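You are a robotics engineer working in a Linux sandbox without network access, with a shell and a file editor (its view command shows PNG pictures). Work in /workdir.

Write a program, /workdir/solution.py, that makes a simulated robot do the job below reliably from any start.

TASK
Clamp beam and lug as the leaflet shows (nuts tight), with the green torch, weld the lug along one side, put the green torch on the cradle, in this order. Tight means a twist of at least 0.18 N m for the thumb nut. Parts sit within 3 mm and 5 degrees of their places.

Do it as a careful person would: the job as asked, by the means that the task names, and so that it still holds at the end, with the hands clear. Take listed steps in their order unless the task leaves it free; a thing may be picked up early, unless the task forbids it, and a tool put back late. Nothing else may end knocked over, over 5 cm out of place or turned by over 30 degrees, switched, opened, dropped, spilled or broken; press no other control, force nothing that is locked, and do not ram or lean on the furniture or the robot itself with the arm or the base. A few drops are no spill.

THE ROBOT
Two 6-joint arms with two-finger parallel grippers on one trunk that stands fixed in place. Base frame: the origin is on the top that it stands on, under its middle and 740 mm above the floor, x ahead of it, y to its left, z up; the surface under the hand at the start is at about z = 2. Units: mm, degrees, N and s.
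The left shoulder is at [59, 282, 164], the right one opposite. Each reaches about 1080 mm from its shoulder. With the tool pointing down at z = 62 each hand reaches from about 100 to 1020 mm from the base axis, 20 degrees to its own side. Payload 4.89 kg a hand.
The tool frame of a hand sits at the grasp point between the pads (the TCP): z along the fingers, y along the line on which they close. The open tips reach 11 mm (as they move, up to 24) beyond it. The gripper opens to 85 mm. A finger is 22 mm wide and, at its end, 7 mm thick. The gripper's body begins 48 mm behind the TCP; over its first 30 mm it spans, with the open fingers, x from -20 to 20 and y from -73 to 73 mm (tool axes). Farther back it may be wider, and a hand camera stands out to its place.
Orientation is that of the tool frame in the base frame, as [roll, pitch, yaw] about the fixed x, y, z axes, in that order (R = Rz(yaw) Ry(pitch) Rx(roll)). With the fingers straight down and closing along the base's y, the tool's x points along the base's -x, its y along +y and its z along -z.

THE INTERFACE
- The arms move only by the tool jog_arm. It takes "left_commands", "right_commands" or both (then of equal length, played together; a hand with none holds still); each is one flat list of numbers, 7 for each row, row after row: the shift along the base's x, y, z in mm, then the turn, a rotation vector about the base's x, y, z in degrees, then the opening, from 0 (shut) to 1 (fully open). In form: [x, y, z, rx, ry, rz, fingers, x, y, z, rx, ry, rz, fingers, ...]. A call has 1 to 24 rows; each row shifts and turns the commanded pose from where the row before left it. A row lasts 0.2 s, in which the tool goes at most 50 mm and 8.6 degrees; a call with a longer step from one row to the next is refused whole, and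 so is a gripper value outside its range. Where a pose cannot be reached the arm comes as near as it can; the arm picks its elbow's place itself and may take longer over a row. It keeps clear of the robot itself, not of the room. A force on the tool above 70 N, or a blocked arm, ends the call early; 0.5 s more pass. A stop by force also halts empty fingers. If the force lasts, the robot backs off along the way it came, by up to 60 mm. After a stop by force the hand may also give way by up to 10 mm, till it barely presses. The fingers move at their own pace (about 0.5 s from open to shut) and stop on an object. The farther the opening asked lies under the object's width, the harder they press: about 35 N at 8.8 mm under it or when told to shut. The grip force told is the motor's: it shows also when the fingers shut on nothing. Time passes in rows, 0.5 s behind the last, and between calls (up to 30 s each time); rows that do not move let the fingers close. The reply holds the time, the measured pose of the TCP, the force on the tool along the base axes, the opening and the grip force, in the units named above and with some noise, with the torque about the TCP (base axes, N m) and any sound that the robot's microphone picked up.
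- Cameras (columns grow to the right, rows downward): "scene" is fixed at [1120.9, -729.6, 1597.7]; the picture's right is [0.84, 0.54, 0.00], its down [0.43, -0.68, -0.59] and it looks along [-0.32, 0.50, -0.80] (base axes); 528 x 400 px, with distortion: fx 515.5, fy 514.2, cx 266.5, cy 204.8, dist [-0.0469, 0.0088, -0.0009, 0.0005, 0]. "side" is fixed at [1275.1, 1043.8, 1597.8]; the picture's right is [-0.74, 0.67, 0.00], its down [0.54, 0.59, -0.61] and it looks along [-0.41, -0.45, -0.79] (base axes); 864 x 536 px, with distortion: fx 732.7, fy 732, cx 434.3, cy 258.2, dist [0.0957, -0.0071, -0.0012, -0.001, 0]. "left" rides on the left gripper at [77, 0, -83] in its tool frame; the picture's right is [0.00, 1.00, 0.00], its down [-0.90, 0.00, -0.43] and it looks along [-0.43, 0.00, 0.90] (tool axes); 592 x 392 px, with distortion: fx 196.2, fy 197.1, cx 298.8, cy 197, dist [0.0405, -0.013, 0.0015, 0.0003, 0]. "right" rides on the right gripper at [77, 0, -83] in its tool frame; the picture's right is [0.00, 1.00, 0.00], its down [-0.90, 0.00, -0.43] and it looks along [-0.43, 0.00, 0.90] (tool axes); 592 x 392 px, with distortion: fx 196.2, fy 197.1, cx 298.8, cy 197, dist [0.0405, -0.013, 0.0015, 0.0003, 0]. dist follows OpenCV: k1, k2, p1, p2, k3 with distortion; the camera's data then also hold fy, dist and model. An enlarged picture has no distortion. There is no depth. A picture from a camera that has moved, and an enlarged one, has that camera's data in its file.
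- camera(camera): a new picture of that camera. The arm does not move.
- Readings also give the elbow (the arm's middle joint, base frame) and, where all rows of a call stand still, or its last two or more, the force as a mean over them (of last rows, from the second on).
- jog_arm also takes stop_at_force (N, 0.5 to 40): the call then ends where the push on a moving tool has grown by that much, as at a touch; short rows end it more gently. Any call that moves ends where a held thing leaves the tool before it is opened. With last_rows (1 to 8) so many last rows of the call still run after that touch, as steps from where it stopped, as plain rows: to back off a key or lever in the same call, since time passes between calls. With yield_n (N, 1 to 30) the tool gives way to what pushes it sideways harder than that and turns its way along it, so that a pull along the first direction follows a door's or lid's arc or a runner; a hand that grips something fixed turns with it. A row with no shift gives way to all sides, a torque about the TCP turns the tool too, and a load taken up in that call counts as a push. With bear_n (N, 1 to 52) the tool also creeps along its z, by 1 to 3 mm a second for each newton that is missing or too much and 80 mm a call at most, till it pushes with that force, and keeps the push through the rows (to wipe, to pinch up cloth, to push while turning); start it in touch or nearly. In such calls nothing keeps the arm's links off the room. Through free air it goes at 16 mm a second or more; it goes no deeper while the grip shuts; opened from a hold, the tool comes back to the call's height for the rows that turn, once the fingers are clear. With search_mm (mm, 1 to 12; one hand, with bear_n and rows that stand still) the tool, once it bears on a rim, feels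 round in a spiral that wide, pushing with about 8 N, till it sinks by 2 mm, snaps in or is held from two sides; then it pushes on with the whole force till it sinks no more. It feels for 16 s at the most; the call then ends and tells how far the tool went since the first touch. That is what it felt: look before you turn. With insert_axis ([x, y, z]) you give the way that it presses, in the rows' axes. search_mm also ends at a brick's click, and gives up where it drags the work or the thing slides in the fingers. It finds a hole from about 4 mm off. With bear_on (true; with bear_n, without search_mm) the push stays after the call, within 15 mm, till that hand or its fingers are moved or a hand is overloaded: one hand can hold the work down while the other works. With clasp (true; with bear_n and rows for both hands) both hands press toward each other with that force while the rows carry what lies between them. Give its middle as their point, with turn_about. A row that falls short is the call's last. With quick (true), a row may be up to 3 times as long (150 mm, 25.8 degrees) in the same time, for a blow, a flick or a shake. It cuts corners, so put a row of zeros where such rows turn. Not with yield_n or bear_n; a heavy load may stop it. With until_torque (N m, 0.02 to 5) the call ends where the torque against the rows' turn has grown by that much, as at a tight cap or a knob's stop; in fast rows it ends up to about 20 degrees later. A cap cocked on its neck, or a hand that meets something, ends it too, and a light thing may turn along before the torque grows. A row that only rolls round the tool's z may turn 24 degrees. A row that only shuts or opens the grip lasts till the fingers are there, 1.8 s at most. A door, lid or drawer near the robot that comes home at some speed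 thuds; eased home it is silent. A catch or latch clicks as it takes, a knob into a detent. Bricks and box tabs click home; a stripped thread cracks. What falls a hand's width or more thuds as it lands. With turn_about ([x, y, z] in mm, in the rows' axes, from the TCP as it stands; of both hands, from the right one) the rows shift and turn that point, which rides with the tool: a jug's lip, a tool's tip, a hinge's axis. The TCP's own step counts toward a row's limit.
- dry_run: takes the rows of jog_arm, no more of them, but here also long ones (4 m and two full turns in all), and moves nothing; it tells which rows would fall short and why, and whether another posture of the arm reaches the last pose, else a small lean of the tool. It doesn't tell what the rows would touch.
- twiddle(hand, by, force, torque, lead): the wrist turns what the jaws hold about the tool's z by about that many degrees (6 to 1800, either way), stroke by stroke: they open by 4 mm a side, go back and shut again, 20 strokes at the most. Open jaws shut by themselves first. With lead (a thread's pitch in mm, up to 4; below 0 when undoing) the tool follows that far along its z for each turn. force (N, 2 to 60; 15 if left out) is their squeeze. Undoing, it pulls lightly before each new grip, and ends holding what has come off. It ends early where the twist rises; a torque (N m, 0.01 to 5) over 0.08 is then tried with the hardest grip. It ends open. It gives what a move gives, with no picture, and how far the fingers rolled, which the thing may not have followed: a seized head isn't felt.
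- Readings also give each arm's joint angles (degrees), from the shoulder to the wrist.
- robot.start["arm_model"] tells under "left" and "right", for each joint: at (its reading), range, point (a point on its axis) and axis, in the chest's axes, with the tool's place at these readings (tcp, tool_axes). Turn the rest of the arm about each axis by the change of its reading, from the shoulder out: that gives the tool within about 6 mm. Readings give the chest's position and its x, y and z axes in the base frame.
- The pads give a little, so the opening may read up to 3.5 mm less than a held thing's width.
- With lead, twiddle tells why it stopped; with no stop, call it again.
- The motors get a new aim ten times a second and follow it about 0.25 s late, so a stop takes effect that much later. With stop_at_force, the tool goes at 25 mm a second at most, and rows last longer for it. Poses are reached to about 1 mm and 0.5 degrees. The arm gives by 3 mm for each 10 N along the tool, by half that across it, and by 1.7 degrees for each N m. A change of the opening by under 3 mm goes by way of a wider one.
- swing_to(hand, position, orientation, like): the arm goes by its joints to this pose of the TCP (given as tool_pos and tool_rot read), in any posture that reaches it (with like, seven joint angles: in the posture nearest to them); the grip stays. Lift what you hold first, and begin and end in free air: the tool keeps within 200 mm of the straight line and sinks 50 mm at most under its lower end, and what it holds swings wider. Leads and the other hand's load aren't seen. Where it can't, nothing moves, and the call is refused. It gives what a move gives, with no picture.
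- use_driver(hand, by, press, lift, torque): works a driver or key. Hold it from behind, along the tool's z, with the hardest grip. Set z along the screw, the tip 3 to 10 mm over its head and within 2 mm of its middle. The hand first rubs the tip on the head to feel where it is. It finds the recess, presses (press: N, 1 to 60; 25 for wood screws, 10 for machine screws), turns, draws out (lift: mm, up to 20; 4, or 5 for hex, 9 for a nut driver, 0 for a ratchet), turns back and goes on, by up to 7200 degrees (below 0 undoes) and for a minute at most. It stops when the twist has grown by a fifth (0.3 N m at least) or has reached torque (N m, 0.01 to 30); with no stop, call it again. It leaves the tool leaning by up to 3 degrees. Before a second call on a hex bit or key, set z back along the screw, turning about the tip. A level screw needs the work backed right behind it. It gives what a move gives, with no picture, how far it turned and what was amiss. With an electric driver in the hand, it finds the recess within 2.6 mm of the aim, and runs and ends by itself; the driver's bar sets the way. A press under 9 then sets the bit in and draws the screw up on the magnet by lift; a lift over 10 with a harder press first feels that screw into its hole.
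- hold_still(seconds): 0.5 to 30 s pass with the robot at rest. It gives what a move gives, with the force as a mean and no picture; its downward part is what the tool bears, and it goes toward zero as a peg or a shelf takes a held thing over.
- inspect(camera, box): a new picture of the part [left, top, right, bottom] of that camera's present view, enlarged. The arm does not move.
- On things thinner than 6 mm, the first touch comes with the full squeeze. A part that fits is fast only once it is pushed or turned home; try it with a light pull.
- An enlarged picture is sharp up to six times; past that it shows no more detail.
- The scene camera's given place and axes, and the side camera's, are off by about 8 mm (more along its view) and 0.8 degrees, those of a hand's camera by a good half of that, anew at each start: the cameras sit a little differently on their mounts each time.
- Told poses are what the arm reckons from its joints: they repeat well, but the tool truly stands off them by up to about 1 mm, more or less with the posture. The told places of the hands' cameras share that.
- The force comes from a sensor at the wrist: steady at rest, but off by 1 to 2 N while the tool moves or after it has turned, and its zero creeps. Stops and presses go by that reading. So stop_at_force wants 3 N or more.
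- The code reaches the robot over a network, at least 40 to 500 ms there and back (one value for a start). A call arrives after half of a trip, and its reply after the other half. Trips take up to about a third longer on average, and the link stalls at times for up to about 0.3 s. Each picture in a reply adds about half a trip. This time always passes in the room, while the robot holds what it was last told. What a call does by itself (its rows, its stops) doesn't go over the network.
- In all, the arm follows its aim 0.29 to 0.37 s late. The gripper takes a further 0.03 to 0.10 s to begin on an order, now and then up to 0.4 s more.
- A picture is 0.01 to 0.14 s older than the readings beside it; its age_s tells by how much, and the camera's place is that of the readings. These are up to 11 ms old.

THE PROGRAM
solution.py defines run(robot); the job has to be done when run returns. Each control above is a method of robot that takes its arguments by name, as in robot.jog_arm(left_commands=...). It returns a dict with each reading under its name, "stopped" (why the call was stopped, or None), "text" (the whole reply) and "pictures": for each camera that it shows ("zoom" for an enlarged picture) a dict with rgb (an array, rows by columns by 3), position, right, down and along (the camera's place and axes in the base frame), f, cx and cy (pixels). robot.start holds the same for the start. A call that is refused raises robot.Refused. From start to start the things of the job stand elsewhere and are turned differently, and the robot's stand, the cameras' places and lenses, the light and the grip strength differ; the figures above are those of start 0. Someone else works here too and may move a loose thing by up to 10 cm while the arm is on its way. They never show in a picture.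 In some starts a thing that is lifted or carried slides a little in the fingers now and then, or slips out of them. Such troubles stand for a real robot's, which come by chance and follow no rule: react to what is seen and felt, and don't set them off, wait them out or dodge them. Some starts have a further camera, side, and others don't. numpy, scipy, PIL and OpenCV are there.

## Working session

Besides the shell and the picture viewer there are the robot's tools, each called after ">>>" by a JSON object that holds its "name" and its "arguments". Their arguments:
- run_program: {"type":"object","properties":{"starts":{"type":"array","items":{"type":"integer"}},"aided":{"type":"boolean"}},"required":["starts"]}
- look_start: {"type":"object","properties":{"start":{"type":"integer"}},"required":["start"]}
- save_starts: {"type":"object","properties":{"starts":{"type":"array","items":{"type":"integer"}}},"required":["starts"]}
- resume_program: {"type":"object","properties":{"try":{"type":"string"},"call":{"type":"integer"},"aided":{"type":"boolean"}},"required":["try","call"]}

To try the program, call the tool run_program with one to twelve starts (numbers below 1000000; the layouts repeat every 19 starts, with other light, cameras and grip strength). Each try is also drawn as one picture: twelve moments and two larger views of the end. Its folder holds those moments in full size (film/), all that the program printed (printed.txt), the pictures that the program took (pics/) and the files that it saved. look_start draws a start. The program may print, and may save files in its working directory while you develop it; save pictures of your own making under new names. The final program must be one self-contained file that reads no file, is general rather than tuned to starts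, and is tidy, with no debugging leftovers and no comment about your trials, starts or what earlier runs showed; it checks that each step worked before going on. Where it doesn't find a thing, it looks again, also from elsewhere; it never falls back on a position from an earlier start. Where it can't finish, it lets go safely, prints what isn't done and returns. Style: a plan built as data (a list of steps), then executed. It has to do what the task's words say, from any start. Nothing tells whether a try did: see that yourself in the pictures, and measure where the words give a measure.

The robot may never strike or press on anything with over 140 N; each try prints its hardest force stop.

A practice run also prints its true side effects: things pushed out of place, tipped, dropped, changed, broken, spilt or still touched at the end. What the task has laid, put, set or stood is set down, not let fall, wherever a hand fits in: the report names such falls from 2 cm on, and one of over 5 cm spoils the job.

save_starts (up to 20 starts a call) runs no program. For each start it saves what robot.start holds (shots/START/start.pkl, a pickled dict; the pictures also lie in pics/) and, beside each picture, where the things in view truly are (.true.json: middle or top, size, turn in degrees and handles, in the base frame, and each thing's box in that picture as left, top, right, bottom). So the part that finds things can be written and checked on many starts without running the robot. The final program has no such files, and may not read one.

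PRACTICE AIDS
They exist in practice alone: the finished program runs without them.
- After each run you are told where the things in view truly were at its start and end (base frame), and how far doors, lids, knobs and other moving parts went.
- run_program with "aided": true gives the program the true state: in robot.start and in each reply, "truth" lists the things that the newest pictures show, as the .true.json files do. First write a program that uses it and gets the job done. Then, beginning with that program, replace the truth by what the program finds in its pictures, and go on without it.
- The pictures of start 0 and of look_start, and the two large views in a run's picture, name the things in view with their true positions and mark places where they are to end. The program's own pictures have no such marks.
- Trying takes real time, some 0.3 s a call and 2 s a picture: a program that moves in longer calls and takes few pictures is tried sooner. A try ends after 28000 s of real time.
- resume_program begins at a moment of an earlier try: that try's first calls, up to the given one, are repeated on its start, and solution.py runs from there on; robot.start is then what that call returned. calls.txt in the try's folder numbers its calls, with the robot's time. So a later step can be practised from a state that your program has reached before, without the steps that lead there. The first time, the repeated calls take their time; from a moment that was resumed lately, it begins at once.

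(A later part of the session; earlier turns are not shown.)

>>> {"name": "run_program", "arguments": {"starts": [138,139,140,141,142,143,144,145]}}

```text
start 138: the program ran to its end; ended at 1268 s after 627 calls; force stops 0; side effects: lw card was pushed out of place; picture: runs/030_start138/film.png
truly, at the start (base frame, mm): beam shoe middle [681.0, -14.0, 59.0], turned -151.0 degrees; forked strap middle [635.0, -152.0, 33.0], turned -32.0 degrees; beam shoe middle [421.0, 27.0, 30.0], turned -152.0 degrees; forked strap middle [552.0, -32.0, 47.0], turned -23.0 degrees; narrow beam middle [697.0, 254.0, 40.0], turned -96.0 degrees; lifting lug middle [390.0, 510.0, 49.0], turned 90.0 degrees; thumb nut middle [637.0, 446.0, 9.0], turned -50.0 degrees; thumb nut middle [713.0, 578.0, 9.0], turned -36.0 degrees; green torch middle [553.0, 582.0, 63.0], turned 115.0 degrees; cradle top [553.0, 582.0, 69.0], turned 115.0 degrees; leaflet middle [205.0, -67.0, 133.0], turned 88.0 degrees; green torch trigger middle [551.0, 602.0, 85.0], slid to -0.0 (shut 0.0, open 5.0)
truly, at the end (base frame, mm): beam shoe middle [490.0, 144.0, 89.0], turned -90.0 degrees; forked strap middle [490.0, 171.0, 151.0], turned -90.0 degrees; beam shoe middle [490.0, 356.0, 89.0], turned 90.0 degrees; forked strap middle [490.0, 329.0, 151.0], turned 90.0 degrees; narrow beam middle [490.0, 250.0, 92.0], turned 90.0 degrees; lifting lug middle [490.0, 250.0, 173.0], turned 90.0 degrees; thumb nut middle [490.0, 130.0, 149.0], turned -55.0 degrees; thumb nut middle [490.0, 370.0, 149.0], turned 63.0 degrees; green torch middle [553.0, 582.0, 63.0], turned 115.0 degrees; cradle top [553.0, 582.0, 69.0], turned 115.0 degrees; weld card middle [260.0, 349.0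, 84.0], turned 100.0 degrees; green torch trigger middle [551.0, 602.0, 85.0], slid to -0.0 (shut 0.0, open 5.0); leaflet middle [205.0, -67.0, 133.0], turned 88.0 degrees
truly, parts that move: green torch trigger slides from 0 (shut) to 5 (open) mm: -0 at the start, -0 to -0 on the way, -0 at the end; bench welder switch turns from 0 (shut) to 90 (open) degrees: 90 at the start, 90 to 90 on the way, 90 at the end
put the second strap on its stud: TEST DROP strap
screw the first nut tight: the nut slipped out of the fingers
set the lug into the forks: TEST DROP lug

start 139: the program ran to its end; ended at 847 s after 389 calls; force stops 0; side effects: lw strap0 on the floor; picture: runs/030_start139/film.png
truly, at the start (base frame, mm): beam shoe middle [687.0, -134.0, 59.0], turned 136.0 degrees; forked strap middle [544.0, -111.0, 47.0], turned -168.0 degrees; beam shoe middle [680.0, 28.0, 59.0], turned -150.0 degrees; forked strap middle [403.0, 1.0, 24.0], turned 84.0 degrees; narrow beam middle [641.0, 244.0, 40.0], turned 94.0 degrees; lifting lug middle [390.0, 510.0, 49.0], turned 90.0 degrees; thumb nut middle [563.0, 451.0, 9.0], turned 12.0 degrees; thumb nut middle [660.0, 481.0, 9.0], turned -175.0 degrees; green torch middle [553.0, 582.0, 63.0], turned 115.0 degrees; cradle top [553.0, 582.0, 69.0], turned 115.0 degrees; leaflet middle [196.0, -66.0, 133.0], turned 95.0 degrees; green torch trigger middle [551.0, 602.0, 85.0], slid to -0.0 (shut 0.0, open 5.0)
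truly, at the end (base frame, mm): beam shoe middle [490.0, 144.0, 89.0], turned -90.0 degrees; forked strap middle [1954.0, 476.0, -723.0], turned -17.0 degrees; beam shoe middle [490.0, 356.0, 89.0], turned 90.0 degrees; forked strap middle [403.0, 1.0, 24.0], turned 84.0 degrees; narrow beam middle [490.0, 250.0, 92.0], turned 90.0 degrees; lifting lug middle [390.0, 510.0, 49.0], turned 90.0 degrees; thumb nut middle [563.0, 451.0, 9.0], turned 12.0 degrees; thumb nut middle [660.0, 481.0, 9.0], turned -175.0 degrees; green torch middle [553.0, 582.0, 63.0], turned 115.0 degrees; cradle top [553.0, 582.0, 69.0], turned 115.0 degrees; weld card middle [202.0, 331.0, 84.0], turned 93.0 degrees; leaflet middle [196.0, -66.0, 133.0], turned 95.0 degrees
truly, parts that move: green torch trigger slides from 0 (shut) to 5 (open) mm: -0 at the start, -0 to -0 on the way, -0 at the end
put the first strap on its stud: TEST DROP strap
put the first strap on its stud: the strap is nowhere to be seen
put the first strap on its stud: the strap is nowhere to be seen
Not done: put the first strap on its stud; put the second strap on its stud; screw the first nut tight; screw the second nut tight; set the lug into the forks

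start 140: the program ran to its end; ended at 1682 s after 752 calls; force stops 0; side effects: lw lug was dropped, not set down; lw strap1 was dropped, not set down; lw nut1 was dropped, not set down; picture: runs/030_start140/film.png
truly, at the start (base frame, mm): beam shoe middle [397.0, -168.0, 30.0], turned -76.0 degrees; forked strap middle [356.0, 257.0, 24.0], turned -88.0 degrees; beam shoe middle [610.0, -84.0, 61.0], turned 90.0 degrees; forked strap middle [470.0, -94.0, 47.0], turned 90.0 degrees; narrow beam middle [663.0, 68.0, 40.0], turned 86.0 degrees; lifting lug middle [390.0, 460.0, 49.0], turned 90.0 degrees; thumb nut middle [459.0, 480.0, 9.0], turned 17.0 degrees; thumb nut middle [642.0, 347.0, 9.0], turned 116.0 degrees; green torch middle [553.0, 533.0, 63.0], turned 115.0 degrees; cradle top [553.0, 533.0, 69.0], turned 115.0 degrees; weld card middle [191.0, 280.0, 84.0], turned 90.0 degrees; leaflet middle [180.0, -118.0, 133.0], turned 92.0 degrees
truly, at the end (base frame, mm): beam shoe middle [490.0, 306.0, 89.0], turned 90.0 degrees; forked strap middle [490.0, 121.0, 151.0], turned -90.0 degrees; beam shoe middle [490.0, 94.0, 89.0], turned -91.0 degrees; forked strap middle [490.0, 280.0, 151.0], turned 90.0 degrees; narrow beam middle [490.0, 200.0, 92.0], turned 90.0 degrees; lifting lug middle [490.0, 200.0, 173.0], turned 90.0 degrees; thumb nut middle [490.0, 320.0, 149.0], turned -173.0 degrees; thumb nut middle [490.0, 80.0, 149.0], turned -123.0 degrees; green torch middle [561.0, 536.0, 63.0], turned 115.0 degrees; cradle top [553.0, 533.0, 69.0], turned 115.0 degrees; weld card middle [227.0, 283.0, 84.0], turned 87.0 degrees; green torch trigger middle [559.0, 555.0, 85.0], slid to -0.0 (shut 0.0, open 5.0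); leaflet middle [180.0, -118.0, 133.0], turned 92.0 degrees
truly, parts that move: green torch trigger slides from 0 (shut) to 5 (open) mm: -0 at the start, -0 to -0 on the way, -0 at the end; bench welder switch turns from 0 (shut) to 90 (open) degrees: 90 at the start, 90 to 90 on the way, 90 at the end
put the first strap on its stud: TEST DROP strap
screw the first nut tight: TEST DROP nut
set the lug into the forks: TEST DROP lug

start 141: the program ran to its end; ended at 1711 s after 895 calls; force stops 0; side effects: lw card was pushed out of place; lw strap0 was dropped, not set down; lw lug was dropped, not set down; lw nut0 was dropped, not set down; picture: runs/030_start141/film.png
truly, at the start (base frame, mm): beam shoe middle [683.0, -189.0, 30.0], turned 75.0 degrees; forked strap middle [564.0, -200.0, 23.0], turned -126.0 degrees; beam shoe middle [628.0, 98.0, 30.0], turned -83.0 degrees; forked strap middle [302.0, 342.0, 24.0], turned -23.0 degrees; narrow beam middle [660.0, 259.0, 40.0], turned 103.0 degrees; lifting lug middle [390.0, 510.0, 49.0], turned 90.0 degrees; thumb nut middle [677.0, 416.0, 9.0], turned 48.0 degrees; thumb nut middle [701.0, 526.0, 9.0], turned -162.0 degrees; green torch middle [553.0, 582.0, 63.0], turned 115.0 degrees; cradle top [553.0, 582.0, 69.0], turned 115.0 degrees; leaflet middle [215.0, -102.0, 133.0], turned 91.0 degrees; green torch trigger middle [551.0, 602.0, 85.0], slid to -0.0 (shut 0.0, open 5.0); weld card middle [191.0, 330.0, 84.0], turned 90.0 degrees
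truly, at the end (base frame, mm): beam shoe middle [490.0, 356.0, 89.0], turned 89.0 degrees; forked strap middle [490.0, 171.0, 151.0], turned -91.0 degrees; beam shoe middle [490.0, 144.0, 89.0], turned -91.0 degrees; forked strap middle [489.0, 329.0, 151.0], turned 89.0 degrees; narrow beam middle [489.0, 250.0, 92.0], turned 90.0 degrees; lifting lug middle [259.0, 410.0, 29.0], turned 35.0 degrees; thumb nut middle [490.0, 370.0, 149.0], turned -153.0 degrees; thumb nut middle [489.0, 130.0, 149.0], turned -160.0 degrees; green torch middle [553.0, 582.0, 63.0], turned 115.0 degrees; cradle top [553.0, 582.0, 69.0], turned 115.0 degrees; weld card middle [249.0, 339.0, 84.0], turned 125.0 degrees; leaflet middle [215.0, -102.0, 133.0], turned 91.0 degrees
truly, parts that move: green torch trigger slides from 0 (shut) to 5 (open) mm: -0 at the start, -0 to -0 on the way, -0 at the end; bench welder switch turns from 0 (shut) to 90 (open) degrees: 90 at the start, 90 to 90 on the way, 90 at the end
put the second strap on its stud: TEST DROP strap
screw the first nut tight: TEST DROP nut
set the lug into the forks: TEST DROP lug
set the lug into the forks: the lug does not come to lie so that it can be fitted
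set the lug into the forks: no hand can get at the lug as it lies
Not done: set the lug into the forks

start 142: the program ran to its end; ended at 716 s after 292 calls; force stops 0; side effects: lw shoe1 on the floor; picture: runs/030_start142/film.png
truly, at the start (base frame, mm): beam shoe middle [591.0, -198.0, 59.0], turned 136.0 degrees; forked strap middle [702.0, -94.0, 24.0], turned 103.0 degrees; beam shoe middle [652.0, 33.0, 59.0], turned -84.0 degrees; forked strap middle [423.0, -90.0, 32.0], turned 179.0 degrees; narrow beam middle [668.0, 291.0, 40.0], turned 70.0 degrees; lifting lug middle [390.0, 510.0, 49.0], turned 90.0 degrees; thumb nut middle [508.0, 476.0, 9.0], turned -123.0 degrees; thumb nut middle [584.0, 451.0, 9.0], turned 63.0 degrees; green torch middle [553.0, 582.0, 63.0], turned 115.0 degrees; cradle top [553.0, 582.0, 69.0], turned 115.0 degrees; leaflet middle [198.0, -45.0, 133.0], turned 79.0 degrees; green torch trigger middle [551.0, 602.0, 85.0], slid to -0.0 (shut 0.0, open 5.0); weld card middle [191.0, 330.0, 84.0], turned 90.0 degrees
truly, at the end (base frame, mm): beam shoe middle [490.0, 144.0, 89.0], turned -90.0 degrees; forked strap middle [702.0, -94.0, 24.0], turned 103.0 degrees; beam shoe middle [852.0, 53.0, -712.0], turned 61.0 degrees; forked strap middle [423.0, -90.0, 32.0], turned 179.0 degrees; narrow beam middle [668.0, 291.0, 40.0], turned 70.0 degrees; lifting lug middle [390.0, 510.0, 49.0], turned 90.0 degrees; thumb nut middle [508.0, 476.0, 9.0], turned -123.0 degrees; thumb nut middle [584.0, 451.0, 9.0], turned 63.0 degrees; green torch middle [553.0, 582.0, 63.0], turned 115.0 degrees; cradle top [553.0, 582.0, 69.0], turned 115.0 degrees; weld card middle [191.0, 330.0, 84.0],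 turned 90.0 degrees; leaflet middle [209.0, -39.0, 133.0], turned 81.0 degrees
truly, parts that move: green torch trigger slides from 0 (shut) to 5 (open) mm: -0 at the start, -0 to -0 on the way, -0 at the end
stand the second shoe in its ringed holes: the shoe slipped out of the fingers
stand the second shoe in its ringed holes: the shoe is nowhere to be seen
stand the second shoe in its ringed holes: the shoe is nowhere to be seen
Not done: stand the second shoe in its ringed holes; lay the beam into the shoes; put the first strap on its stud; put the second strap on its stud; screw the first nut tight; screw the second nut tight; set the lug into the forks

start 143: the program ran to its end; ended at 2134 s after 906 calls; force stops 0; side effects: lw card was pushed out of place; lw strap1 was dropped, not set down; lw nut0 was dropped, not set down; lw lug was dropped, not set down; picture: runs/030_start143/film.png
truly, at the start (base frame, mm): beam shoe middle [693.0, -154.0, 30.0], turned -91.0 degrees; forked strap middle [351.0, 118.0, 24.0], turned -101.0 degrees; beam shoe middle [610.0, -34.0, 61.0], turned 90.0 degrees; forked strap middle [380.0, -101.0, 24.0], turned -114.0 degrees; narrow beam middle [673.0, 171.0, 40.0], turned 125.0 degrees; lifting lug middle [390.0, 510.0, 49.0], turned 90.0 degrees; thumb nut middle [474.0, 474.0, 9.0], turned 139.0 degrees; thumb nut middle [443.0, 624.0, 9.0], turned -73.0 degrees; green torch middle [553.0, 582.0, 63.0], turned 115.0 degrees; cradle top [553.0, 582.0, 69.0], turned 115.0 degrees; leaflet middle [184.0, -66.0, 133.0], turned 90.0 degrees; green torch trigger middle [551.0, 602.0, 85.0], slid to -0.0 (shut 0.0, open 5.0)
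truly, at the end (base frame, mm): beam shoe middle [490.0, 356.0, 89.0], turned 89.0 degrees; forked strap middle [490.0, 171.0, 151.0], turned -91.0 degrees; beam shoe middle [490.0, 144.0, 89.0], turned -91.0 degrees; forked strap middle [489.0, 330.0, 151.0], turned 90.0 degrees; narrow beam middle [489.0, 250.0, 92.0], turned 90.0 degrees; lifting lug middle [151.0, 212.0, 3.0], turned 87.0 degrees; thumb nut middle [490.0, 370.0, 149.0], turned 179.0 degrees; thumb nut middle [489.0, 130.0, 149.0], turned -78.0 degrees; green torch middle [553.0, 582.0, 63.0], turned 115.0 degrees; cradle top [553.0, 582.0, 69.0], turned 115.0 degrees; weld card middle [261.0, 377.0, 84.0], turned 95.0 degrees; green torch trigger middle [551.0, 602.0, 85.0], slid to -0.0 (shut 0.0, open 5.0); bench welder switch middle [296.0, 782.0, 188.0], turned to 90.0 degrees (shut 0.0, open 90.0); leaflet middle [239.0, -48.0, 133.0], turned 77.0 degrees; green torch lead middle [533.0, 824.0, 17.0]
truly, parts that move: green torch trigger slides from 0 (shut) to 5 (open) mm: -0 at the start, -0 to -0 on the way, -0 at the end; bench welder switch turns from 0 (shut) to 90 (open) degrees: 90 at the start, 90 to 90 on the way, 90 at the end
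put the first strap on its stud: TEST DROP strap
screw the first nut tight: TEST DROP nut
set the lug into the forks: TEST DROP lug
set the lug into the forks: the fingers missed the lug
set the lug into the forks: the left arm did not arrive (None)
set the lug into the forks: the left arm did not arrive (None)
set the lug into the forks: the left arm did not arrive (None)
set the lug into the forks: the left arm did not arrive (None)
set the lug into the forks: the left arm did not arrive (None)
set the lug into the forks: the left arm did not arrive (None)
Not done: set the lug into the forks

start 144: the program ran to its end; ended at 1727 s after 869 calls; force stops 0; side effects: none; picture: runs/030_start144/film.png
truly, at the start (base frame, mm): beam shoe middle [574.0, -301.0, 59.0], turned 132.0 degrees; forked strap middle [685.0, -240.0, 24.0], turned 89.0 degrees; beam shoe middle [610.0, -134.0, 61.0], turned 90.0 degrees; forked strap middle [413.0, -165.0, 29.0], turned 89.0 degrees; narrow beam middle [671.0, 19.0, 40.0], turned 96.0 degrees; lifting lug middle [390.0, 410.0, 49.0], turned 90.0 degrees; thumb nut middle [650.0, 172.0, 9.0], turned 24.0 degrees; thumb nut middle [608.0, 376.0, 9.0], turned 38.0 degrees; green torch middle [553.0, 482.0, 63.0], turned 115.0 degrees; cradle top [553.0, 482.0, 69.0], turned 115.0 degrees; weld card middle [191.0, 230.0, 84.0], turned 90.0 degrees; green torch trigger middle [551.0, 502.0, 85.0], slid to -0.0 (shut 0.0, open 5.0); leaflet middle [273.0, -161.0, 133.0], turned 94.0 degrees; bench welder switch middle [296.0, 682.0, 188.0], turned to 90.0 degrees (shut 0.0, open 90.0)
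truly, at the end (base frame, mm): beam shoe middle [490.0, 44.0, 89.0], turned -91.0 degrees; forked strap middle [490.0, 71.0, 151.0], turned -91.0 degrees; beam shoe middle [490.0, 256.0, 89.0], turned 90.0 degrees; forked strap middle [490.0, 229.0, 151.0], turned 90.0 degrees; narrow beam middle [490.0, 150.0, 92.0], turned 90.0 degrees; lifting lug middle [490.0, 150.0, 173.0], turned 91.0 degrees; thumb nut middle [490.0, 270.0, 149.0], turned 132.0 degrees; thumb nut middle [489.0, 30.0, 149.0], turned 52.0 degrees; green torch middle [553.0, 483.0, 63.0], turned 114.0 degrees; cradle top [553.0, 482.0, 69.0], turned 115.0 degrees; weld card middle [223.0, 237.0, 84.0], turned 79.0 degrees; leaflet middle [273.0, -161.0, 133.0], turned 94.0 degrees; green torch trigger middle [552.0, 503.0, 85.0], slid to -0.0 (shut 0.0, open 5.0)
truly, parts that move: green torch trigger slides from 0 (shut) to 5 (open) mm: -0 at the start, -0 to -0 on the way, -0 at the end; bench welder switch turns from 0 (shut) to 90 (open) degrees: 90 at the start, 90 to 90 on the way, 90 at the end
put the first strap on its stud: the strap slipped out of the fingers
put the second strap on its stud: TEST DROP strap
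put the second strap on its stud: the strap slipped out of the fingers
screw the first nut tight: TEST DROP nut
set the lug into the forks: TEST DROP lug
set the lug into the forks: the fingers missed the lug

start 145: the program ran to its end; ended at 1921 s after 765 calls; force stops 1, the hardest at 103 N; side effects: lw card was pushed out of place; lw torch is still touched; picture: runs/030_start145/film.png
truly, at the start (base frame, mm): beam shoe middle [600.0, -355.0, 30.0], turned 83.0 degrees; forked strap middle [377.0, -90.0, 24.0], turned -134.0 degrees; beam shoe middle [636.0, -48.0, 30.0], turned 44.0 degrees; forked strap middle [383.0, -202.0, 24.0], turned -76.0 degrees; narrow beam middle [647.0, 173.0, 40.0], turned -80.0 degrees; lifting lug middle [390.0, 410.0, 49.0], turned 90.0 degrees; thumb nut middle [702.0, 350.0, 9.0], turned 10.0 degrees; thumb nut middle [642.0, 352.0, 9.0], turned -123.0 degrees; green torch middle [553.0, 482.0, 63.0], turned 115.0 degrees; cradle top [553.0, 482.0, 69.0], turned 115.0 degrees; weld card middle [191.0, 230.0, 84.0], turned 90.0 degrees; leaflet middle [217.0, -201.0, 133.0], turned 90.0 degrees; green torch trigger middle [551.0, 502.0, 85.0], slid to -0.0 (shut 0.0, open 5.0); bench welder switch middle [296.0, 682.0, 188.0], turned to 90.0 degrees (shut 0.0, open 90.0)
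truly, at the end (base frame, mm): beam shoe middle [490.0, 44.0, 89.0], turned -91.0 degrees; forked strap middle [491.0, 229.0, 151.0], turned 90.0 degrees; beam shoe middle [490.0, 256.0, 89.0], turned 90.0 degrees; forked strap middle [490.0, 71.0, 151.0], turned -90.0 degrees; narrow beam middle [490.0, 150.0, 92.0], turned -90.0 degrees; lifting lug middle [460.0, 402.0, 7.0], turned 122.0 degrees; thumb nut middle [490.0, 270.0, 149.0], turned 112.0 degrees; thumb nut middle [490.0, 30.0, 149.0], turned -156.0 degrees; green torch middle [590.0, 486.0, 101.0], turned 127.0 degrees; cradle top [553.0, 482.0, 69.0], turned 115.0 degrees; green torch trigger middle [593.0, 511.0, 116.0], slid to -0.0 (shut 0.0, open 5.0); bench welder switch middle [296.0, 682.0, 188.0], turned to 90.0 degrees (shut 0.0, open 90.0); green torch lead middle [530.0, 734.0, 13.0]; weld card middle [246.0, 218.0, 84.0], turned 86.0 degrees
truly, parts that move: green torch trigger slides from 0 (shut) to 5 (open) mm: -0 at the start, -0 to 0.1 on the way, -0 at the end; bench welder switch turns from 0 (shut) to 90 (open) degrees: 90 at the start, 90 to 90 on the way, 90 at the end
stand the first shoe in its ringed holes: the shoe is not where it was
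put the first strap on its stud: TEST DROP strap
screw the first nut tight: TEST DROP nut
set the lug into the forks: TEST DROP lug
set the lug into the forks: the lug does not come to lie so that it can be fitted
set the lug into the forks: the lug is no longer held as it was taken
set the lug into the forks: no clear way for the right arm
set the lug into the forks: no clear way for the right arm
set the lug into the forks: no clear way for the right arm
set the lug into the forks: no clear way for the right arm
set the lug into the forks: no clear way for the right arm
Not done: set the lug into the forks
```

```bash
cd /workdir; grep -h " DROP .* from" runs/030_start*/log.txt | cut -c1-60 | tr '\n' ';'; echo; sed -n '/def way_to/,/def travel/p' src/f_rig.py; sed -n '/def follow/,/def check_hold/p' src/f_rig.py; grep -B7 -A1 "slipped" runs/030_start142/log.txt | sed -E 's/(left|right) joints allow[^]]*\]//g' | cut -c1-260; grep -B2 -A5 " DROP .* from" runs/030_start139/log.txt | sed -E 's/(left|right) joints allow[^]]*\]//g' | cut -c1-220
```

```text
 DROP strap from [642.5 -64.  132.5] h128.7 t2.2; DROP lug from [456.6 409.6 217.9] h6.4 t0.6; DROP strap from [506.7  79.  158.8] h74.7 t0.6; DROP strap from [519.9 165.2 190.1] h-90.3 t0.7; DROP nut from [544.2 138.1 148. ] h-36.5 t0.2; DROP lug from [417.4 398.2 211.8] h44.0 t8.9; DROP strap from [600.3  83.9 180.5] h11.6 t9.8; DROP nut from [594.3 235.7 130.7] h-23.7 t0.1; DROP lug from [447.8 381.7 210.1] h-7.7 t11.8; DROP strap from [ 395.4 -103.7  182.6] h55.1 t10.1; DROP nut from [513.  227.3 222.1] h-14.0 t0.1; DROP lug from [448.  430.5 217.7] h20.7 t0.2; DROP strap from [515.2 248.6 177. ] h-79.3 t2.7; DROP nut from [635.3 140.2  78.1] h-13.5 t0.2; DROP lug from [418.4 342.  212. ] h37.6 t10.7; DROP strap from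 [489.7  18.4 216.4] h90.7 t0.4; DROP nut from [524.1  65.9 162. ] h-50.5 t0.4; DROP lug from [398.1 390.6 211.9] h77.2 t3.5;
    def way_to(self, arm, goal, wanted_room):
        """Postures that lead from where the arm stands to the goal posture, clear of everything known."""
        held = arm.held.at(arm.grip) if arm.held else None
        ends = np.array([arm.joints, goal])
        room_at_ends = self.room(arm, ends, held=held) - 1
        lowest, highest = np.minimum(ends.min(0), arm.low) - 0.5, np.maximum(ends.max(0), arm.high) + 0.5
        lowest[0] = min(*ends[:, 0], 0) - 0.5

        def clear(postures):
            if not np.all((postures >= lowest) & (postures <= highest)):
                return False
            way = filled_in(postures)
            rising = room_at_ends[:, None] + wanted_room / 30 * strides(way[:, None], ends)
            needed = np.minimum(rising.min(2), wanted_room)
            return all(np.all(self.room(arm, way[::n], held=held) >= needed[:, ::n]) for n in (-7, 1))

        frames = arm.posture(ends)[0]
        detours = [[]]
        for height in frames[:, 2, 3].max() + np.array([0, 40, 80, 130, 200, 280]):
            raised = arm.joints_for([shifted(frame, (height - frame[2, 3]) * Z) for frame in frames])
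            detours += [raised[:1], raised[1:], raised]
        ways = ([ends[0], *detour, goal] for detour in detours)
        return next(filter(clear, ways), None) or winding_way(*ends, clear)

    # ------------------------------------------------------------ moves

    def jog(self, rows, **options):
        """Plays shifts and turns, given for each arm that is to move, and keeps track of the commanded poses."""
        commands = {f"{arm.side}_commands": [round(float(value), 4) for row in own
                                             for value in (*row, arm.asked_opening / FULL_OPENING)]
                    for arm, own in rows.items()}
        reply = self.call("jog_arm", **commands, **options)
        for arm, own in rows.items():
            for row in own:
                arm.aim = pose(arm.aim[:3, 3] + row[:3], spin(row[3:]) @ arm.aim[:3, :3])
            astray = reply["stopped"] or max(gap(arm.aim, arm.pose)) > 4
            arm.aim = blend(arm.aim, arm.pose, 1 if astray else 0.15)
        return reply

    def follow(self, arm, frames, pace=1.0, **options):
        """Moves the tool through the poses. Tells why it was stopped, if it was."""
        if arm.held:
            self.unsettled[arm.held] = np.array([arm.held.at(frame @ arm.grip).middle for frame in [arm.aim, *frames]])
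        for rows in calls_along([arm.aim, *frames], pace):
            stopped = self.jog({arm: rows}, **options)["stopped"]
            self.check_hold(arm)
            if stopped:
                return stopped
        return None

    def check_hold(self, arm):
        thing = arm.held
        if not thing or (arm.opening > arm.held_width - 3 and arm.squeeze > 3):
            return
        self.set_fingers(arm, 0)
        arm.held_width = arm.opening
        if arm.opening > EMPTY_OPENING:
            raise Trouble(f"the {thing.name} is no longer held as it was taken")
        trail, arm.held = self.unsettled[thing], None
        self.unsettled[thing] = trail[:np.linalg.norm(trail - thing.middle, axis=1).argmin() + 1]
        self.set_fingers(arm, SHOVING_OPENING)
        raise Trouble(f"the {thing.name} slipped out of the fingers")

    def move(self, arm, goal, pace=0.5):
        """Goes straight to a pose, with nothing expected in the way."""
        stopped = self.follow(arm, [goal], pace)
        if stopped or gap(arm.pose, goal)[0] > 6:
            raise Trouble(f"the {arm.side} arm did not arrive ({stopped})")

    def feel_to(self, arm, goal, force, speed):
        """Creeps to a pose, in mm a second, or till the tool meets something. Gives how far short it stopped."""
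        self.call("hold_still", seconds=0.5)
        way = unit(goal[:3, 3] - arm.pose[:3, 3])
        self.follow(arm, [goal], speed * ROW_SECONDS / ROW_SHIFT, stop_at_force=force)
        return (goal[:3, 3] - arm.pose[:3, 3]) @ way

    def set_fingers(self, arm, opening):
        arm.asked_opening = min(opening, FULL_OPENING)
        self.jog({arm: np.zeros((1, 6))})

    def travel(self, arm, goal):
    def follow(self, arm, frames, pace=1.0, **options):
        """Moves the tool through the poses. Tells why it was stopped, if it was."""
        if arm.held:
            self.unsettled[arm.held] = np.array([arm.held.at(frame @ arm.grip).middle for frame in [arm.aim, *frames]])
        for rows in calls_along([arm.aim, *frames], pace):
            stopped = self.jog({arm: rows}, **options)["stopped"]
            self.check_hold(arm)
            if stopped:
                return stopped
        return None

    def check_hold(self, arm):
  94 171.5s take/set_fingers l [653.8 24.6 87.7] e[-0.2 0.3 0.1] F[-0.1 0.3 2.9] T[0.0 0.04 0.0] o30.0 g26.5
  95 174.5s take/move l [653.6 24.5 141.8] e[-0.2 -0.1 -0.9] F[0.3 0.1 -4.0] T[-0.02 0.04 -0.02] o30.0 g27.1
  96 175.7s measure/measure l [653.6 24.5 141.6] e[0.0 0.0 0.0] F[0.1 -0.2 -3.9] T[0.04 0.01 -0.03] o30.0 g26.7
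 M10 shoe True [652.4  34.8  66.3] h96.1 t5.9 moved [0.63 0.2  0.15] [-0.01 -0.06  0.14] sc 0.84/232 ri 0.70/144 le 0.79/213 si 0.87/255
  101 180.2s lower/travel l [648.6 92.0 201.3] e[37.9 -125.6 4.1] F[-0.3 -1.2 0.4] T[0.23 -0.02 0.0] o0.0 g21.9 heard: thud, thud stopped in row 11 (left hand): the held thing left the tool; the commanded pose is now the measured one
  102 181.2s check_hold/set_fingers l [648.6 91.9 201.3] e[0.0 -0.1 0.0] F[-0.1 -1.1 0.2] T[0.2 0.0 0.0] o0.0 g22.2
  103 182.4s check_hold/set_fingers l [648.6 91.9 201.3] e[0.0 -0.1 0.0] F[0.0 -1.2 0.4] T[0.23 0.02 0.0] o6.0 g0.0
!! stand the second shoe in its ringed holes: the shoe slipped out of the fingers
  104 188.2s park/travel l [318.1 276.6 449.1] e[-0.7 -0.3 0.4] F[-1.3 -6.5 1.4] T[1.08 -0.13 0.19] o6.0 g0.1
 M22 strap True [ 505.3 -122.    82.4] h13.3 t0.3 moved [ 0.26 -0.36 -0.69] [ 0.39 -0.31  0.89] sc 0.86/326 ri 0.83/178 le 0.87/299 si 0.88/332
  196 309.4s lower/travel r [505.5 76.8 178.3] e[-0.5 -1.0 -0.6] F[0.0 2.6 -2.2] T[-0.34 0.03 -0.02] o41.2 g40.8
 DROP strap from [506.7  79.  158.8] h74.7 t0.6
  197 310.6s lower/set_fingers r [505.7 76.7 178.7] e[-0.2 -0.9 -0.1] F[-0.3 2.6 -0.9] T[-0.27 -0.03 -0.02] o47.1 g0.1
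  198 312.3s put/lower heard: thud, thud
  199 314.1s put/lower r [506.3 76.1 203.4] e[0.6 -0.6 -0.2] F[-0.4 2.4 -1.2] T[-0.25 -0.05 -0.04] o47.1 g0.1
  200 315.6s lower/set_fingers r [506.1 76.1 203.4] e[0.3 -0.5 -0.2] F[-0.7 2.4 -1.2] T[-0.26 -0.07 -0.04] o0.0 g31.5
!! put the first strap on its stud: TEST DROP strap
```

View /workdir/runs/030_start142/film.png

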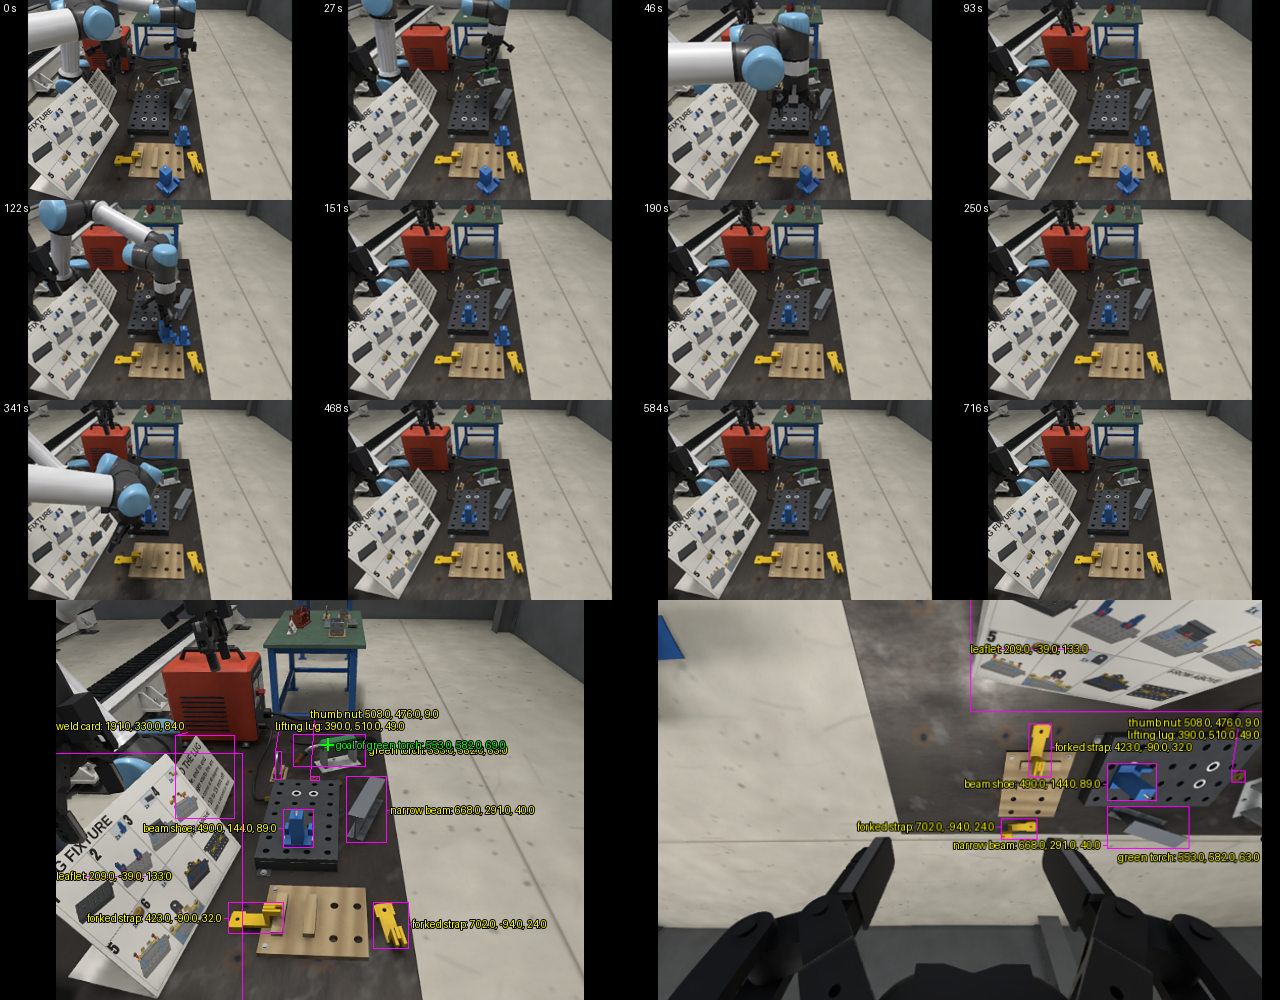

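```bash
cd /workdir; for s in 141 143 145; do echo == $s; sed -n '/DROP lug from/,$p' runs/030_start$s/log.txt | grep -E "PLAN|!!|find|stopped|push/feel_to [lr] " | sed -E 's/(left|right) joints allow[^]]*\]//g; s/ e\[[^]]*\]//; s/ T\[[^]]*\]//; s/ True [0-9]+ views//; s/; the commanded.*//; s/set the lug into the forks//; s/  +/ /g' | awk '/push\/feel_to/{n++; if(n%3!=0 && $0!~/stopped/) next} {print}' | cut -c1-170 | head -42; done
```

```text
== 141
!! : TEST DROP lug
 find card [195.8 347.2 0. ] h16.5 t0.0 0.72/1098 1s
 find lug [205.2 486.8 29.3] h16.7 t89.9 0.78/1348 56s
 PLAN lug SHOVE [217. 448. 29.]
 792 1462.1s push/feel_to r [228.3 483.1 34.6] F[0.4 0.7 -0.1] o4.8 g0.1
 find lug [206.3 474.3 29.5] h17.3 t89.8 0.85/1529 0s
 PLAN lug SHOVE [219. 435. 30.]
 808 1496.6s push/feel_to l [269.6 390.8 36.6] F[0.8 0.5 0.5] o6.0 g0.0 stopped in row 19 (left hand): the force on the tool changed by as much as was asked
 find card [210.5 347.4 0. ] h22.8 t0.0 0.91/1060 1s
 find lug [207.5 474.3 32.1] h29.1 t94.8 0.62/1111 0s
 PLAN lug SHOVE [223. 437. 29.]
 825 1547.2s push/feel_to l [242.3 484.5 33.3] F[0.5 2.2 0.4] o5.6 g0.0
 find card [229. 347.6 0. ] h30.9 t0.0 0.79/1098 1s
 find lug [218. 462.5 28.9] h31.0 t89.9 0.82/1520 13s
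 PLAN lug SHOVE [239. 427. 29.]
 844 1603.5s push/feel_to l [244.0 484.4 29.4] F[0.6 2.1 0.2] o5.6 g0.1
 find card [249.7 343.2 0. ] h35.9 t0.0 0.68/1170 1s
 find lug [235.6 443.9 29.2] h35.6 t89.8 0.84/1514 13s
 PLAN lug SHOVE [260. 411. 29.]
 863 1658.0s push/feel_to l [315.9 387.3 31.3] F[0.1 -0.4 -0.4] o6.0 g0.1
 find card [248.4 342.1 0. ] h34.2 t0.0 0.67/1163 0s
 find lug [235.6 446.7 29.1] h33.9 t89.9 0.83/1514 0s
 PLAN lug SHOVE [259. 413. 29.]
 882 1697.0s push/feel_to l [263.6 465.2 29.4] F[0.0 0.2 -0.6] o6.0 g0.1
!! : the lug does not come to lie so that it can be fitted
 find lug [235.4 444.7 29.1] h34.4 t89.9 0.81/1423 0s
 PLAN lug SHOVE [259. 411. 29.]
!! : no hand can get at the lug as it lies
!! Not done: 
== 143
!! : TEST DROP lug
 find lug [373.6 411. 64.5] h85.9 t135.1 0.62/615 26s
 PLAN lug [347. 422. 35.] left w6 STOP to [631. 364. 23.6] h45.0 t90.0 cost 18.6 (1.5 1.6) lean 53 55 5s
!! : the fingers missed the lug
 find card [266.5 360.6 0. ] h9.2 t0.0 0.79/798 0s
 find lug [271.3 188. 3.2] h104.4 t90.1 0.85/652 9s
 PLAN lug SHOVE [232. 178. 3.]
 662 1337.3s push/feel_to r [268.0 163.3 28.9] F[1.3 -0.5 3.0] o6.3 g0.0
 find card [263.3 366.8 0. ] h7.8 t0.0 0.77/803 0s
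 find lug [250.1 196.6 3.4] h102.7 t90.0 0.87/969 9s
 PLAN lug SHOVE [210. 188. 3.]
 682 1398.1s push/feel_to r [250.6 178.1 29.5] F[1.4 -1.0 3.5] o6.3 g0.1
 find card [260.2 372.8 0. ] h6.5 t0.0 0.75/811 0s
 find lug [234.1 201.8 3.5] h97.8 t90.1 0.85/905 6s
 PLAN lug SHOVE [193. 196. 3.]
 702 1458.5s push/feel_to r [229.9 191.7 29.7] F[1.8 -0.8 2.8] o6.3 g0.0
 find card [257.9 376.9 0. ] h5.4 t0.0 0.75/802 0s
 find lug [218.3 205.5 3.4] h92.4 t90.1 0.85/810 7s
 PLAN lug SHOVE [177. 204. 3.]
 722 1519.5s push/feel_to l [221.2 197.2 29.1] F[1.8 -0.2 2.4] o6.1 g0.0
 find lug [208.3 205.2 3.3] h91.1 t90.0 0.83/734 0s
 PLAN lug SHOVE [167. 204. 3.]
 742 1581.5s push/feel_to r [207.6 184.3 28.7] F[0.9 -0.2 0.7] o6.7 g0.3
 find lug [198. 207. 3.2] h88.9 t89.9 0.78/690 0s
 PLAN lug SHOVE [157. 208. 3.]
!! : the left arm did not arrive (None)
 find lug [198. 206.9 3.2] h88.9 t89.9 0.82/698 0s
 PLAN lug SHOVE [157. 208. 3.]
 776 1690.2s push/feel_to l [199.7 188.0 27.0] F[0.6 0.0 0.8] o6.1 g0.0
 find lug [186.2 209. 3.2] h87.2 t90.0 0.80/600 0s
 PLAN lug SHOVE [145. 211. 3.]
 796 1752.0s push/feel_to l [111.5 221.4 29.5] F[-0.6 0.1 0.7] o6.1 g0.1
 find lug [193.8 204.2 8.2] h88.4 t93.6 0.27/541 0s
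 PLAN lug SHOVE [153. 205. 6.]
 817 1819.6s push/feel_to r [199.3 185.9 28.3] F[1.0 -0.7 1.1] o6.3 g0.1
 find lug [186.6 212.5 3.1] h88.7 t90.0 0.76/612 0s
 PLAN lug SHOVE [146. 213. 3.]
!! : the left arm did not arrive (None)
 find lug [186.9 212.4 3.2] h88.5 t90.1 0.77/513 0s
 PLAN lug SHOVE [146. 213. 3.]
 850 1928.5s push/feel_to r [191.0 184.1 26.9] F[0.2 0.3 0.7] o6.3 g0.1
 find lug [178.1 215.7 3.2] h86.1 t90.0 0.73/470 0s
== 145
!! : TEST DROP lug
 find lug [406.2 442.8 16.8] h-56.8 t99.7 0.85/763 8s
 PLAN lug SHOVE [440. 465. 10.]
 534 1270.6s push/feel_to l [429.5 407.4 32.9] F[0.1 -1.2 1.1] o5.9 g0.0
 find lug [406.1 454. 16.1] h-61.6 t99.2 0.85/1068 0s
 PLAN lug SHOVE [442. 473. 10.]
 554 1331.8s push/feel_to r [389.7 468.2 37.1] F[-1.3 0.3 0.8] o5.6 g0.0 the right upper arm leant on something, up to 17 N
 find lug [408.2 454.6 11.6] h-62.0 t96.0 0.88/1059 0s
 PLAN lug SHOVE [444. 474. 7.]
 575 1398.1s push/feel_to l [448.2 489.1 30.6] F[0.2 0.0 0.2] o5.9 g0.0 the left forearm leant on something, up to 73 N hardest press of base, trunk or arm so far: 71 N s
 find card [235.3 227.2 0. ] h-7.9 t0.0 0.77/1109 1s
 find lug [403.1 458.2 9.4] h-57.1 t94.1 0.68/1074 0s
 PLAN lug SHOVE [437. 481. 6.]
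 595 1455.2s push/feel_to l [392.6 488.4 30.9] F[0.1 -0.2 0.0] o5.9 g0.0 hardest press of base, trunk or arm so far: 71 N stops so far: 1
 find lug [413.4 456. 6.2] h-58.5 t90.4 0.67/1084 0s
 PLAN lug SHOVE [448. 477. 6.]
 615 1510.2s push/feel_to l [412.5 469.9 31.8] F[-1.9 0.3 3.0] o5.9 g0.2 hardest press of base, trunk or arm so far: 71 N stops so far: 1
 find lug [424.5 456.9 5.9] h-61.2 t89.6 0.64/1050 0s
 PLAN lug SHOVE [460. 477. 6.]
 635 1568.4s push/feel_to l [496.6 454.4 27.8] F[1.6 -0.7 1.1] o5.6 g0.1 hardest press of base, trunk or arm so far: 71 N stops so far: 1
!! : the lug does not come to lie so that it can be fitted
 find lug [425.1 457.9 3.2] h-60.4 t90.0 0.87/1064 0s
 PLAN lug SHOVE [461. 478. 3.]
 655 1616.8s push/feel_to l [476.3 511.2 28.3] F[-0.2 0.0 0.2] o5.6 g0.2 hardest press of base, trunk or arm so far: 71 N stops so far: 1
 find lug [416.9 448.8 6.4] h-64.3 t90.5 0.66/958 0s
 PLAN lug SHOVE [454. 466. 6.]
 675 1673.6s push/feel_to l [429.0 483.3 30.8] F[-1.6 1.0 3.1] o5.6 g0.0 hardest press of base, trunk or arm so far: 71 N stops so far: 1
 find lug [435.9 441.2 3.2] h-65.3 t89.8 0.84/1118 6s
 PLAN lug SHOVE [473. 458. 3.]
 695 1729.8s push/feel_to l [474.8 491.6 27.7] F[0.3 0.4 -0.2] o5.6 g0.1 hardest press of base, trunk or arm so far: 71 N stops so far: 1
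 find lug [435.4 431.6 3.2] h-71.0 t89.7 0.88/1096 9s
 PLAN lug SHOVE [474. 445. 3.]
 715 1786.9s push/feel_to l [453.3 469.2 28.3] F[0.0 0.0 -0.3] o5.9 g0.0 hardest press of base, trunk or arm so far: 71 N stops so far: 1
 find lug [443. 415.8 5.9] h-63.1 t90.1 0.69/1084 0s
 PLAN lug SHOVE [480. 434. 6.]
 735 1845.5s push/feel_to l [485.3 473.5 28.7] F[-0.2 0.1 0.0] o5.9 g0.1 hardest press of base, trunk or arm so far: 71 N stops so far: 1
 find card [243.9 218.2 0. ] h-4.3 t0.0 0.75/1129 0s
 find lug [440.3 410. 6.4] h-62.7 t90.7 0.67/1058 0s
 PLAN lug [477. 429. 6.] right w64 STOP to [619. -20.4 3. ] h-90.0 t90.0 cost 35.9 (6.9 3.1) lean 30 30 7s
 764 1919.7s lower/travel r [510.2 420.7 157.5] F[-25.4 27.3 -0.9] o29.4 g18.6 hardest press of base, trunk or arm so far: 71 N stops so far: 2, the hardest at 103 N stop
!! : the lug is no longer held as it was taken
!! : no clear way for the right arm
```

```bash
cd /workdir; f() { sed -E 's/(left|right) joints allow[^]]*\]//g; s/ e\[[^]]*\]//; s/ T\[[^]]*\]//; s/hardest press of base, trunk or arm so far: [0-9]+ N//; s/stops so far: [0-9]+//; s/; the commanded.*//; s/  +/ /g' | cut -c1-230; }; grep -B3 -A1 "leant" runs/030_start145/log.txt | f | head -24; echo; grep -B9 "no longer held" runs/030_start145/log.txt | f; echo; grep -B6 -A4 "missed the lug" runs/030_start143/log.txt | f; grep -B4 "missed the lug" runs/030_start144/log.txt | f;  grep -c leant runs/02[0-9]*/log.txt runs/030*/log.txt | grep -v ":0"
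```

```text
 548 1319.8s push/travel r [356.7 446.3 99.3] F[2.1 -0.3 -0.7] o5.6 g0.0
 550 1325.8s push/feel_to r [370.0 468.0 35.0] F[-0.2 0.2 0.2] o5.6 g0.1
 552 1328.6s push/feel_to r [376.0 467.7 34.7] F[0.1 -0.9 0.2] o5.6 g0.0
 554 1331.8s push/feel_to r [389.7 468.2 37.1] F[-1.3 0.3 0.8] o5.6 g0.0 the right upper arm leant on something, up to 17 N
 555 1334.5s push/withdraw r [373.9 448.0 103.2] F[0.4 0.6 -0.4] o5.6 g0.1 the right upper arm leant on something, up to 17 N
 556 1339.0s park/travel r [638.9 7.8 218.1] F[-1.5 0.7 0.1] o5.6 g0.2
--
 569 1383.4s push/travel l [501.6 514.5 63.1] F[2.8 0.5 -1.9] o5.9 g0.0
 571 1389.4s push/feel_to l [485.8 456.5 29.5] F[0.0 5.5 0.6] o5.6 g0.1
 573 1392.2s push/feel_to l [480.1 460.2 28.9] F[1.2 -1.4 0.6] o5.6 g0.0
 575 1398.1s push/feel_to l [448.2 489.1 30.6] F[0.2 0.0 0.2] o5.9 g0.0 the left forearm leant on something, up to 73 N stopped in row 16 (left hand): the arm was blocked (upper arm on something outside)
 576 1400.7s push/withdraw l [468.4 544.4 65.7] F[-0.2 0.2 0.1] o5.9 g0.0 the left forearm leant on something, up to 17 N 
 577 1404.4s park/travel l [319.1 276.9 448.2] F[-1.0 -2.0 -0.3] o5.9 g0.1 
--
 M72 lug True [441.8 409.9 2.7] h-63.3 t90.0 moved [ 1.44 -0.07 -3.72] [ 4.86 1.7 -0.56] sc 0.91/100 ri 0.84/99 si 0.83/130
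 755 1892.0s take/move r [438.0 408.3 83.4] F[0.4 -0.7 2.4] o82.2 g0.1 
 756 1893.1s take/feel_to 
 757 1897.9s take/feel_to r [468.6 425.3 25.0] F[1.2 -0.4 1.3] o82.2 g0.2 the right upper arm leant on something, up to 19 N 
 758 1900.0s take/set_fingers r [468.4 425.9 24.5] F[0.8 -1.1 0.6] o63.9 g19.9 the right upper arm leant on something, up to 20 N 
 759 1903.0s take/move r [468.4 425.7 78.9] F[0.4 -0.3 -2.9] o63.9 g19.8 the right upper arm leant on something, up to 20 N 
 760 1904.2s measure/measure r [468.4 425.7 78.8] F[0.3 0.0 -3.0] o63.9 g19.7 

 755 1892.0s take/move r [438.0 408.3 83.4] F[0.4 -0.7 2.4] o82.2 g0.1 
 756 1893.1s take/feel_to 
 757 1897.9s take/feel_to r [468.6 425.3 25.0] F[1.2 -0.4 1.3] o82.2 g0.2 the right upper arm leant on something, up to 19 N 
 758 1900.0s take/set_fingers r [468.4 425.9 24.5] F[0.8 -1.1 0.6] o63.9 g19.9 the right upper arm leant on something, up to 20 N 
 759 1903.0s take/move r [468.4 425.7 78.9] F[0.4 -0.3 -2.9] o63.9 g19.8 the right upper arm leant on something, up to 20 N 
 760 1904.2s measure/measure r [468.4 425.7 78.8] F[0.3 0.0 -3.0] o63.9 g19.7 
 M73 lug True [441.5 411. 57.1] h-63.1 t89.9 moved [ 0.41 -0.9 -2.02] [-0.17 -0. 0.01] sc 0.78/121 ri 0.68/110 si 0.85/98
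 764 1919.7s lower/travel r [510.2 420.7 157.5] F[-25.4 27.3 -0.9] o29.4 g18.6 , the hardest at 103 N stopped in row 8 (right hand): the force on the tool passed its limit at 103 N (the readings are from after the stop)
 765 1920.7s check_hold/set_fingers r [508.2 423.1 157.0] F[-25.1 27.5 0.5] o22.0 g20.3 , the hardest at 103 N
!! set the lug into the forks: the lug is no longer held as it was taken

 632 1258.1s take/set_fingers l [318.2 276.9 449.0] F[2.9 1.0 -1.7] o23.9 g0.0 heard: thud
 633 1262.0s take/travel l [400.0 494.5 112.8] F[2.5 0.4 -5.6] o23.9 g0.0
 M76 lug True [372.6 411.9 63.6] h85.2 t134.7 moved [-1.05 0.96 -0.93] [ 0.13 0.37 -0.65] ri 0.02/76 le 0.68/80 si 0.82/110
 638 1267.2s take/move l [400.5 494.4 112.7] F[2.6 -0.2 -5.6] o23.9 g0.0
 640 1273.4s take/feel_to l [372.4 446.3 71.0] F[0.4 0.9 0.3] o23.9 g0.0
 641 1274.7s take/set_fingers l [372.0 446.5 70.1] F[0.0 0.5 0.6] o0.0 g24.9
!! set the lug into the forks: the fingers missed the lug
 642 1276.2s free_hands/set_fingers l [372.0 446.6 70.1] F[-0.1 0.8 0.2] o12.0 g0.1
 643 1278.9s free_hands/withdraw l [399.4 494.4 112.9] F[-0.2 0.3 0.2] o12.0 g0.1
 644 1282.8s park/travel l [318.1 276.5 449.3] F[0.4 1.4 3.2] o12.0 g0.1
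 find card True 6 views [266.5 360.6 0. ] h9.2 t0.0 0.79/798 0s
 M86 lug True [631.4 -48.7 3.3] h-45.2 t90.1 moved [ 0.03 0.03 -0.17] [-0.9 -0.34 -0.34] sc 0.94/175 ri 0.84/185 le 0.93/176
 770 1548.0s take/move l [699.5 18.6 72.1] F[-1.5 -6.8 -0.1] o82.5 g0.1
 772 1554.6s take/feel_to l [662.2 -15.7 22.7] F[0.2 0.6 0.0] o82.5 g0.1
 773 1556.6s take/set_fingers l [664.3 -15.3 28.6] F[0.8 1.3 13.2] o0.0 g22.7
!! set the lug into the forks: the fingers missed the lug
runs/021_start88/log.txt:3
runs/030_start142/log.txt:2
runs/030_start145/log.txt:7
```

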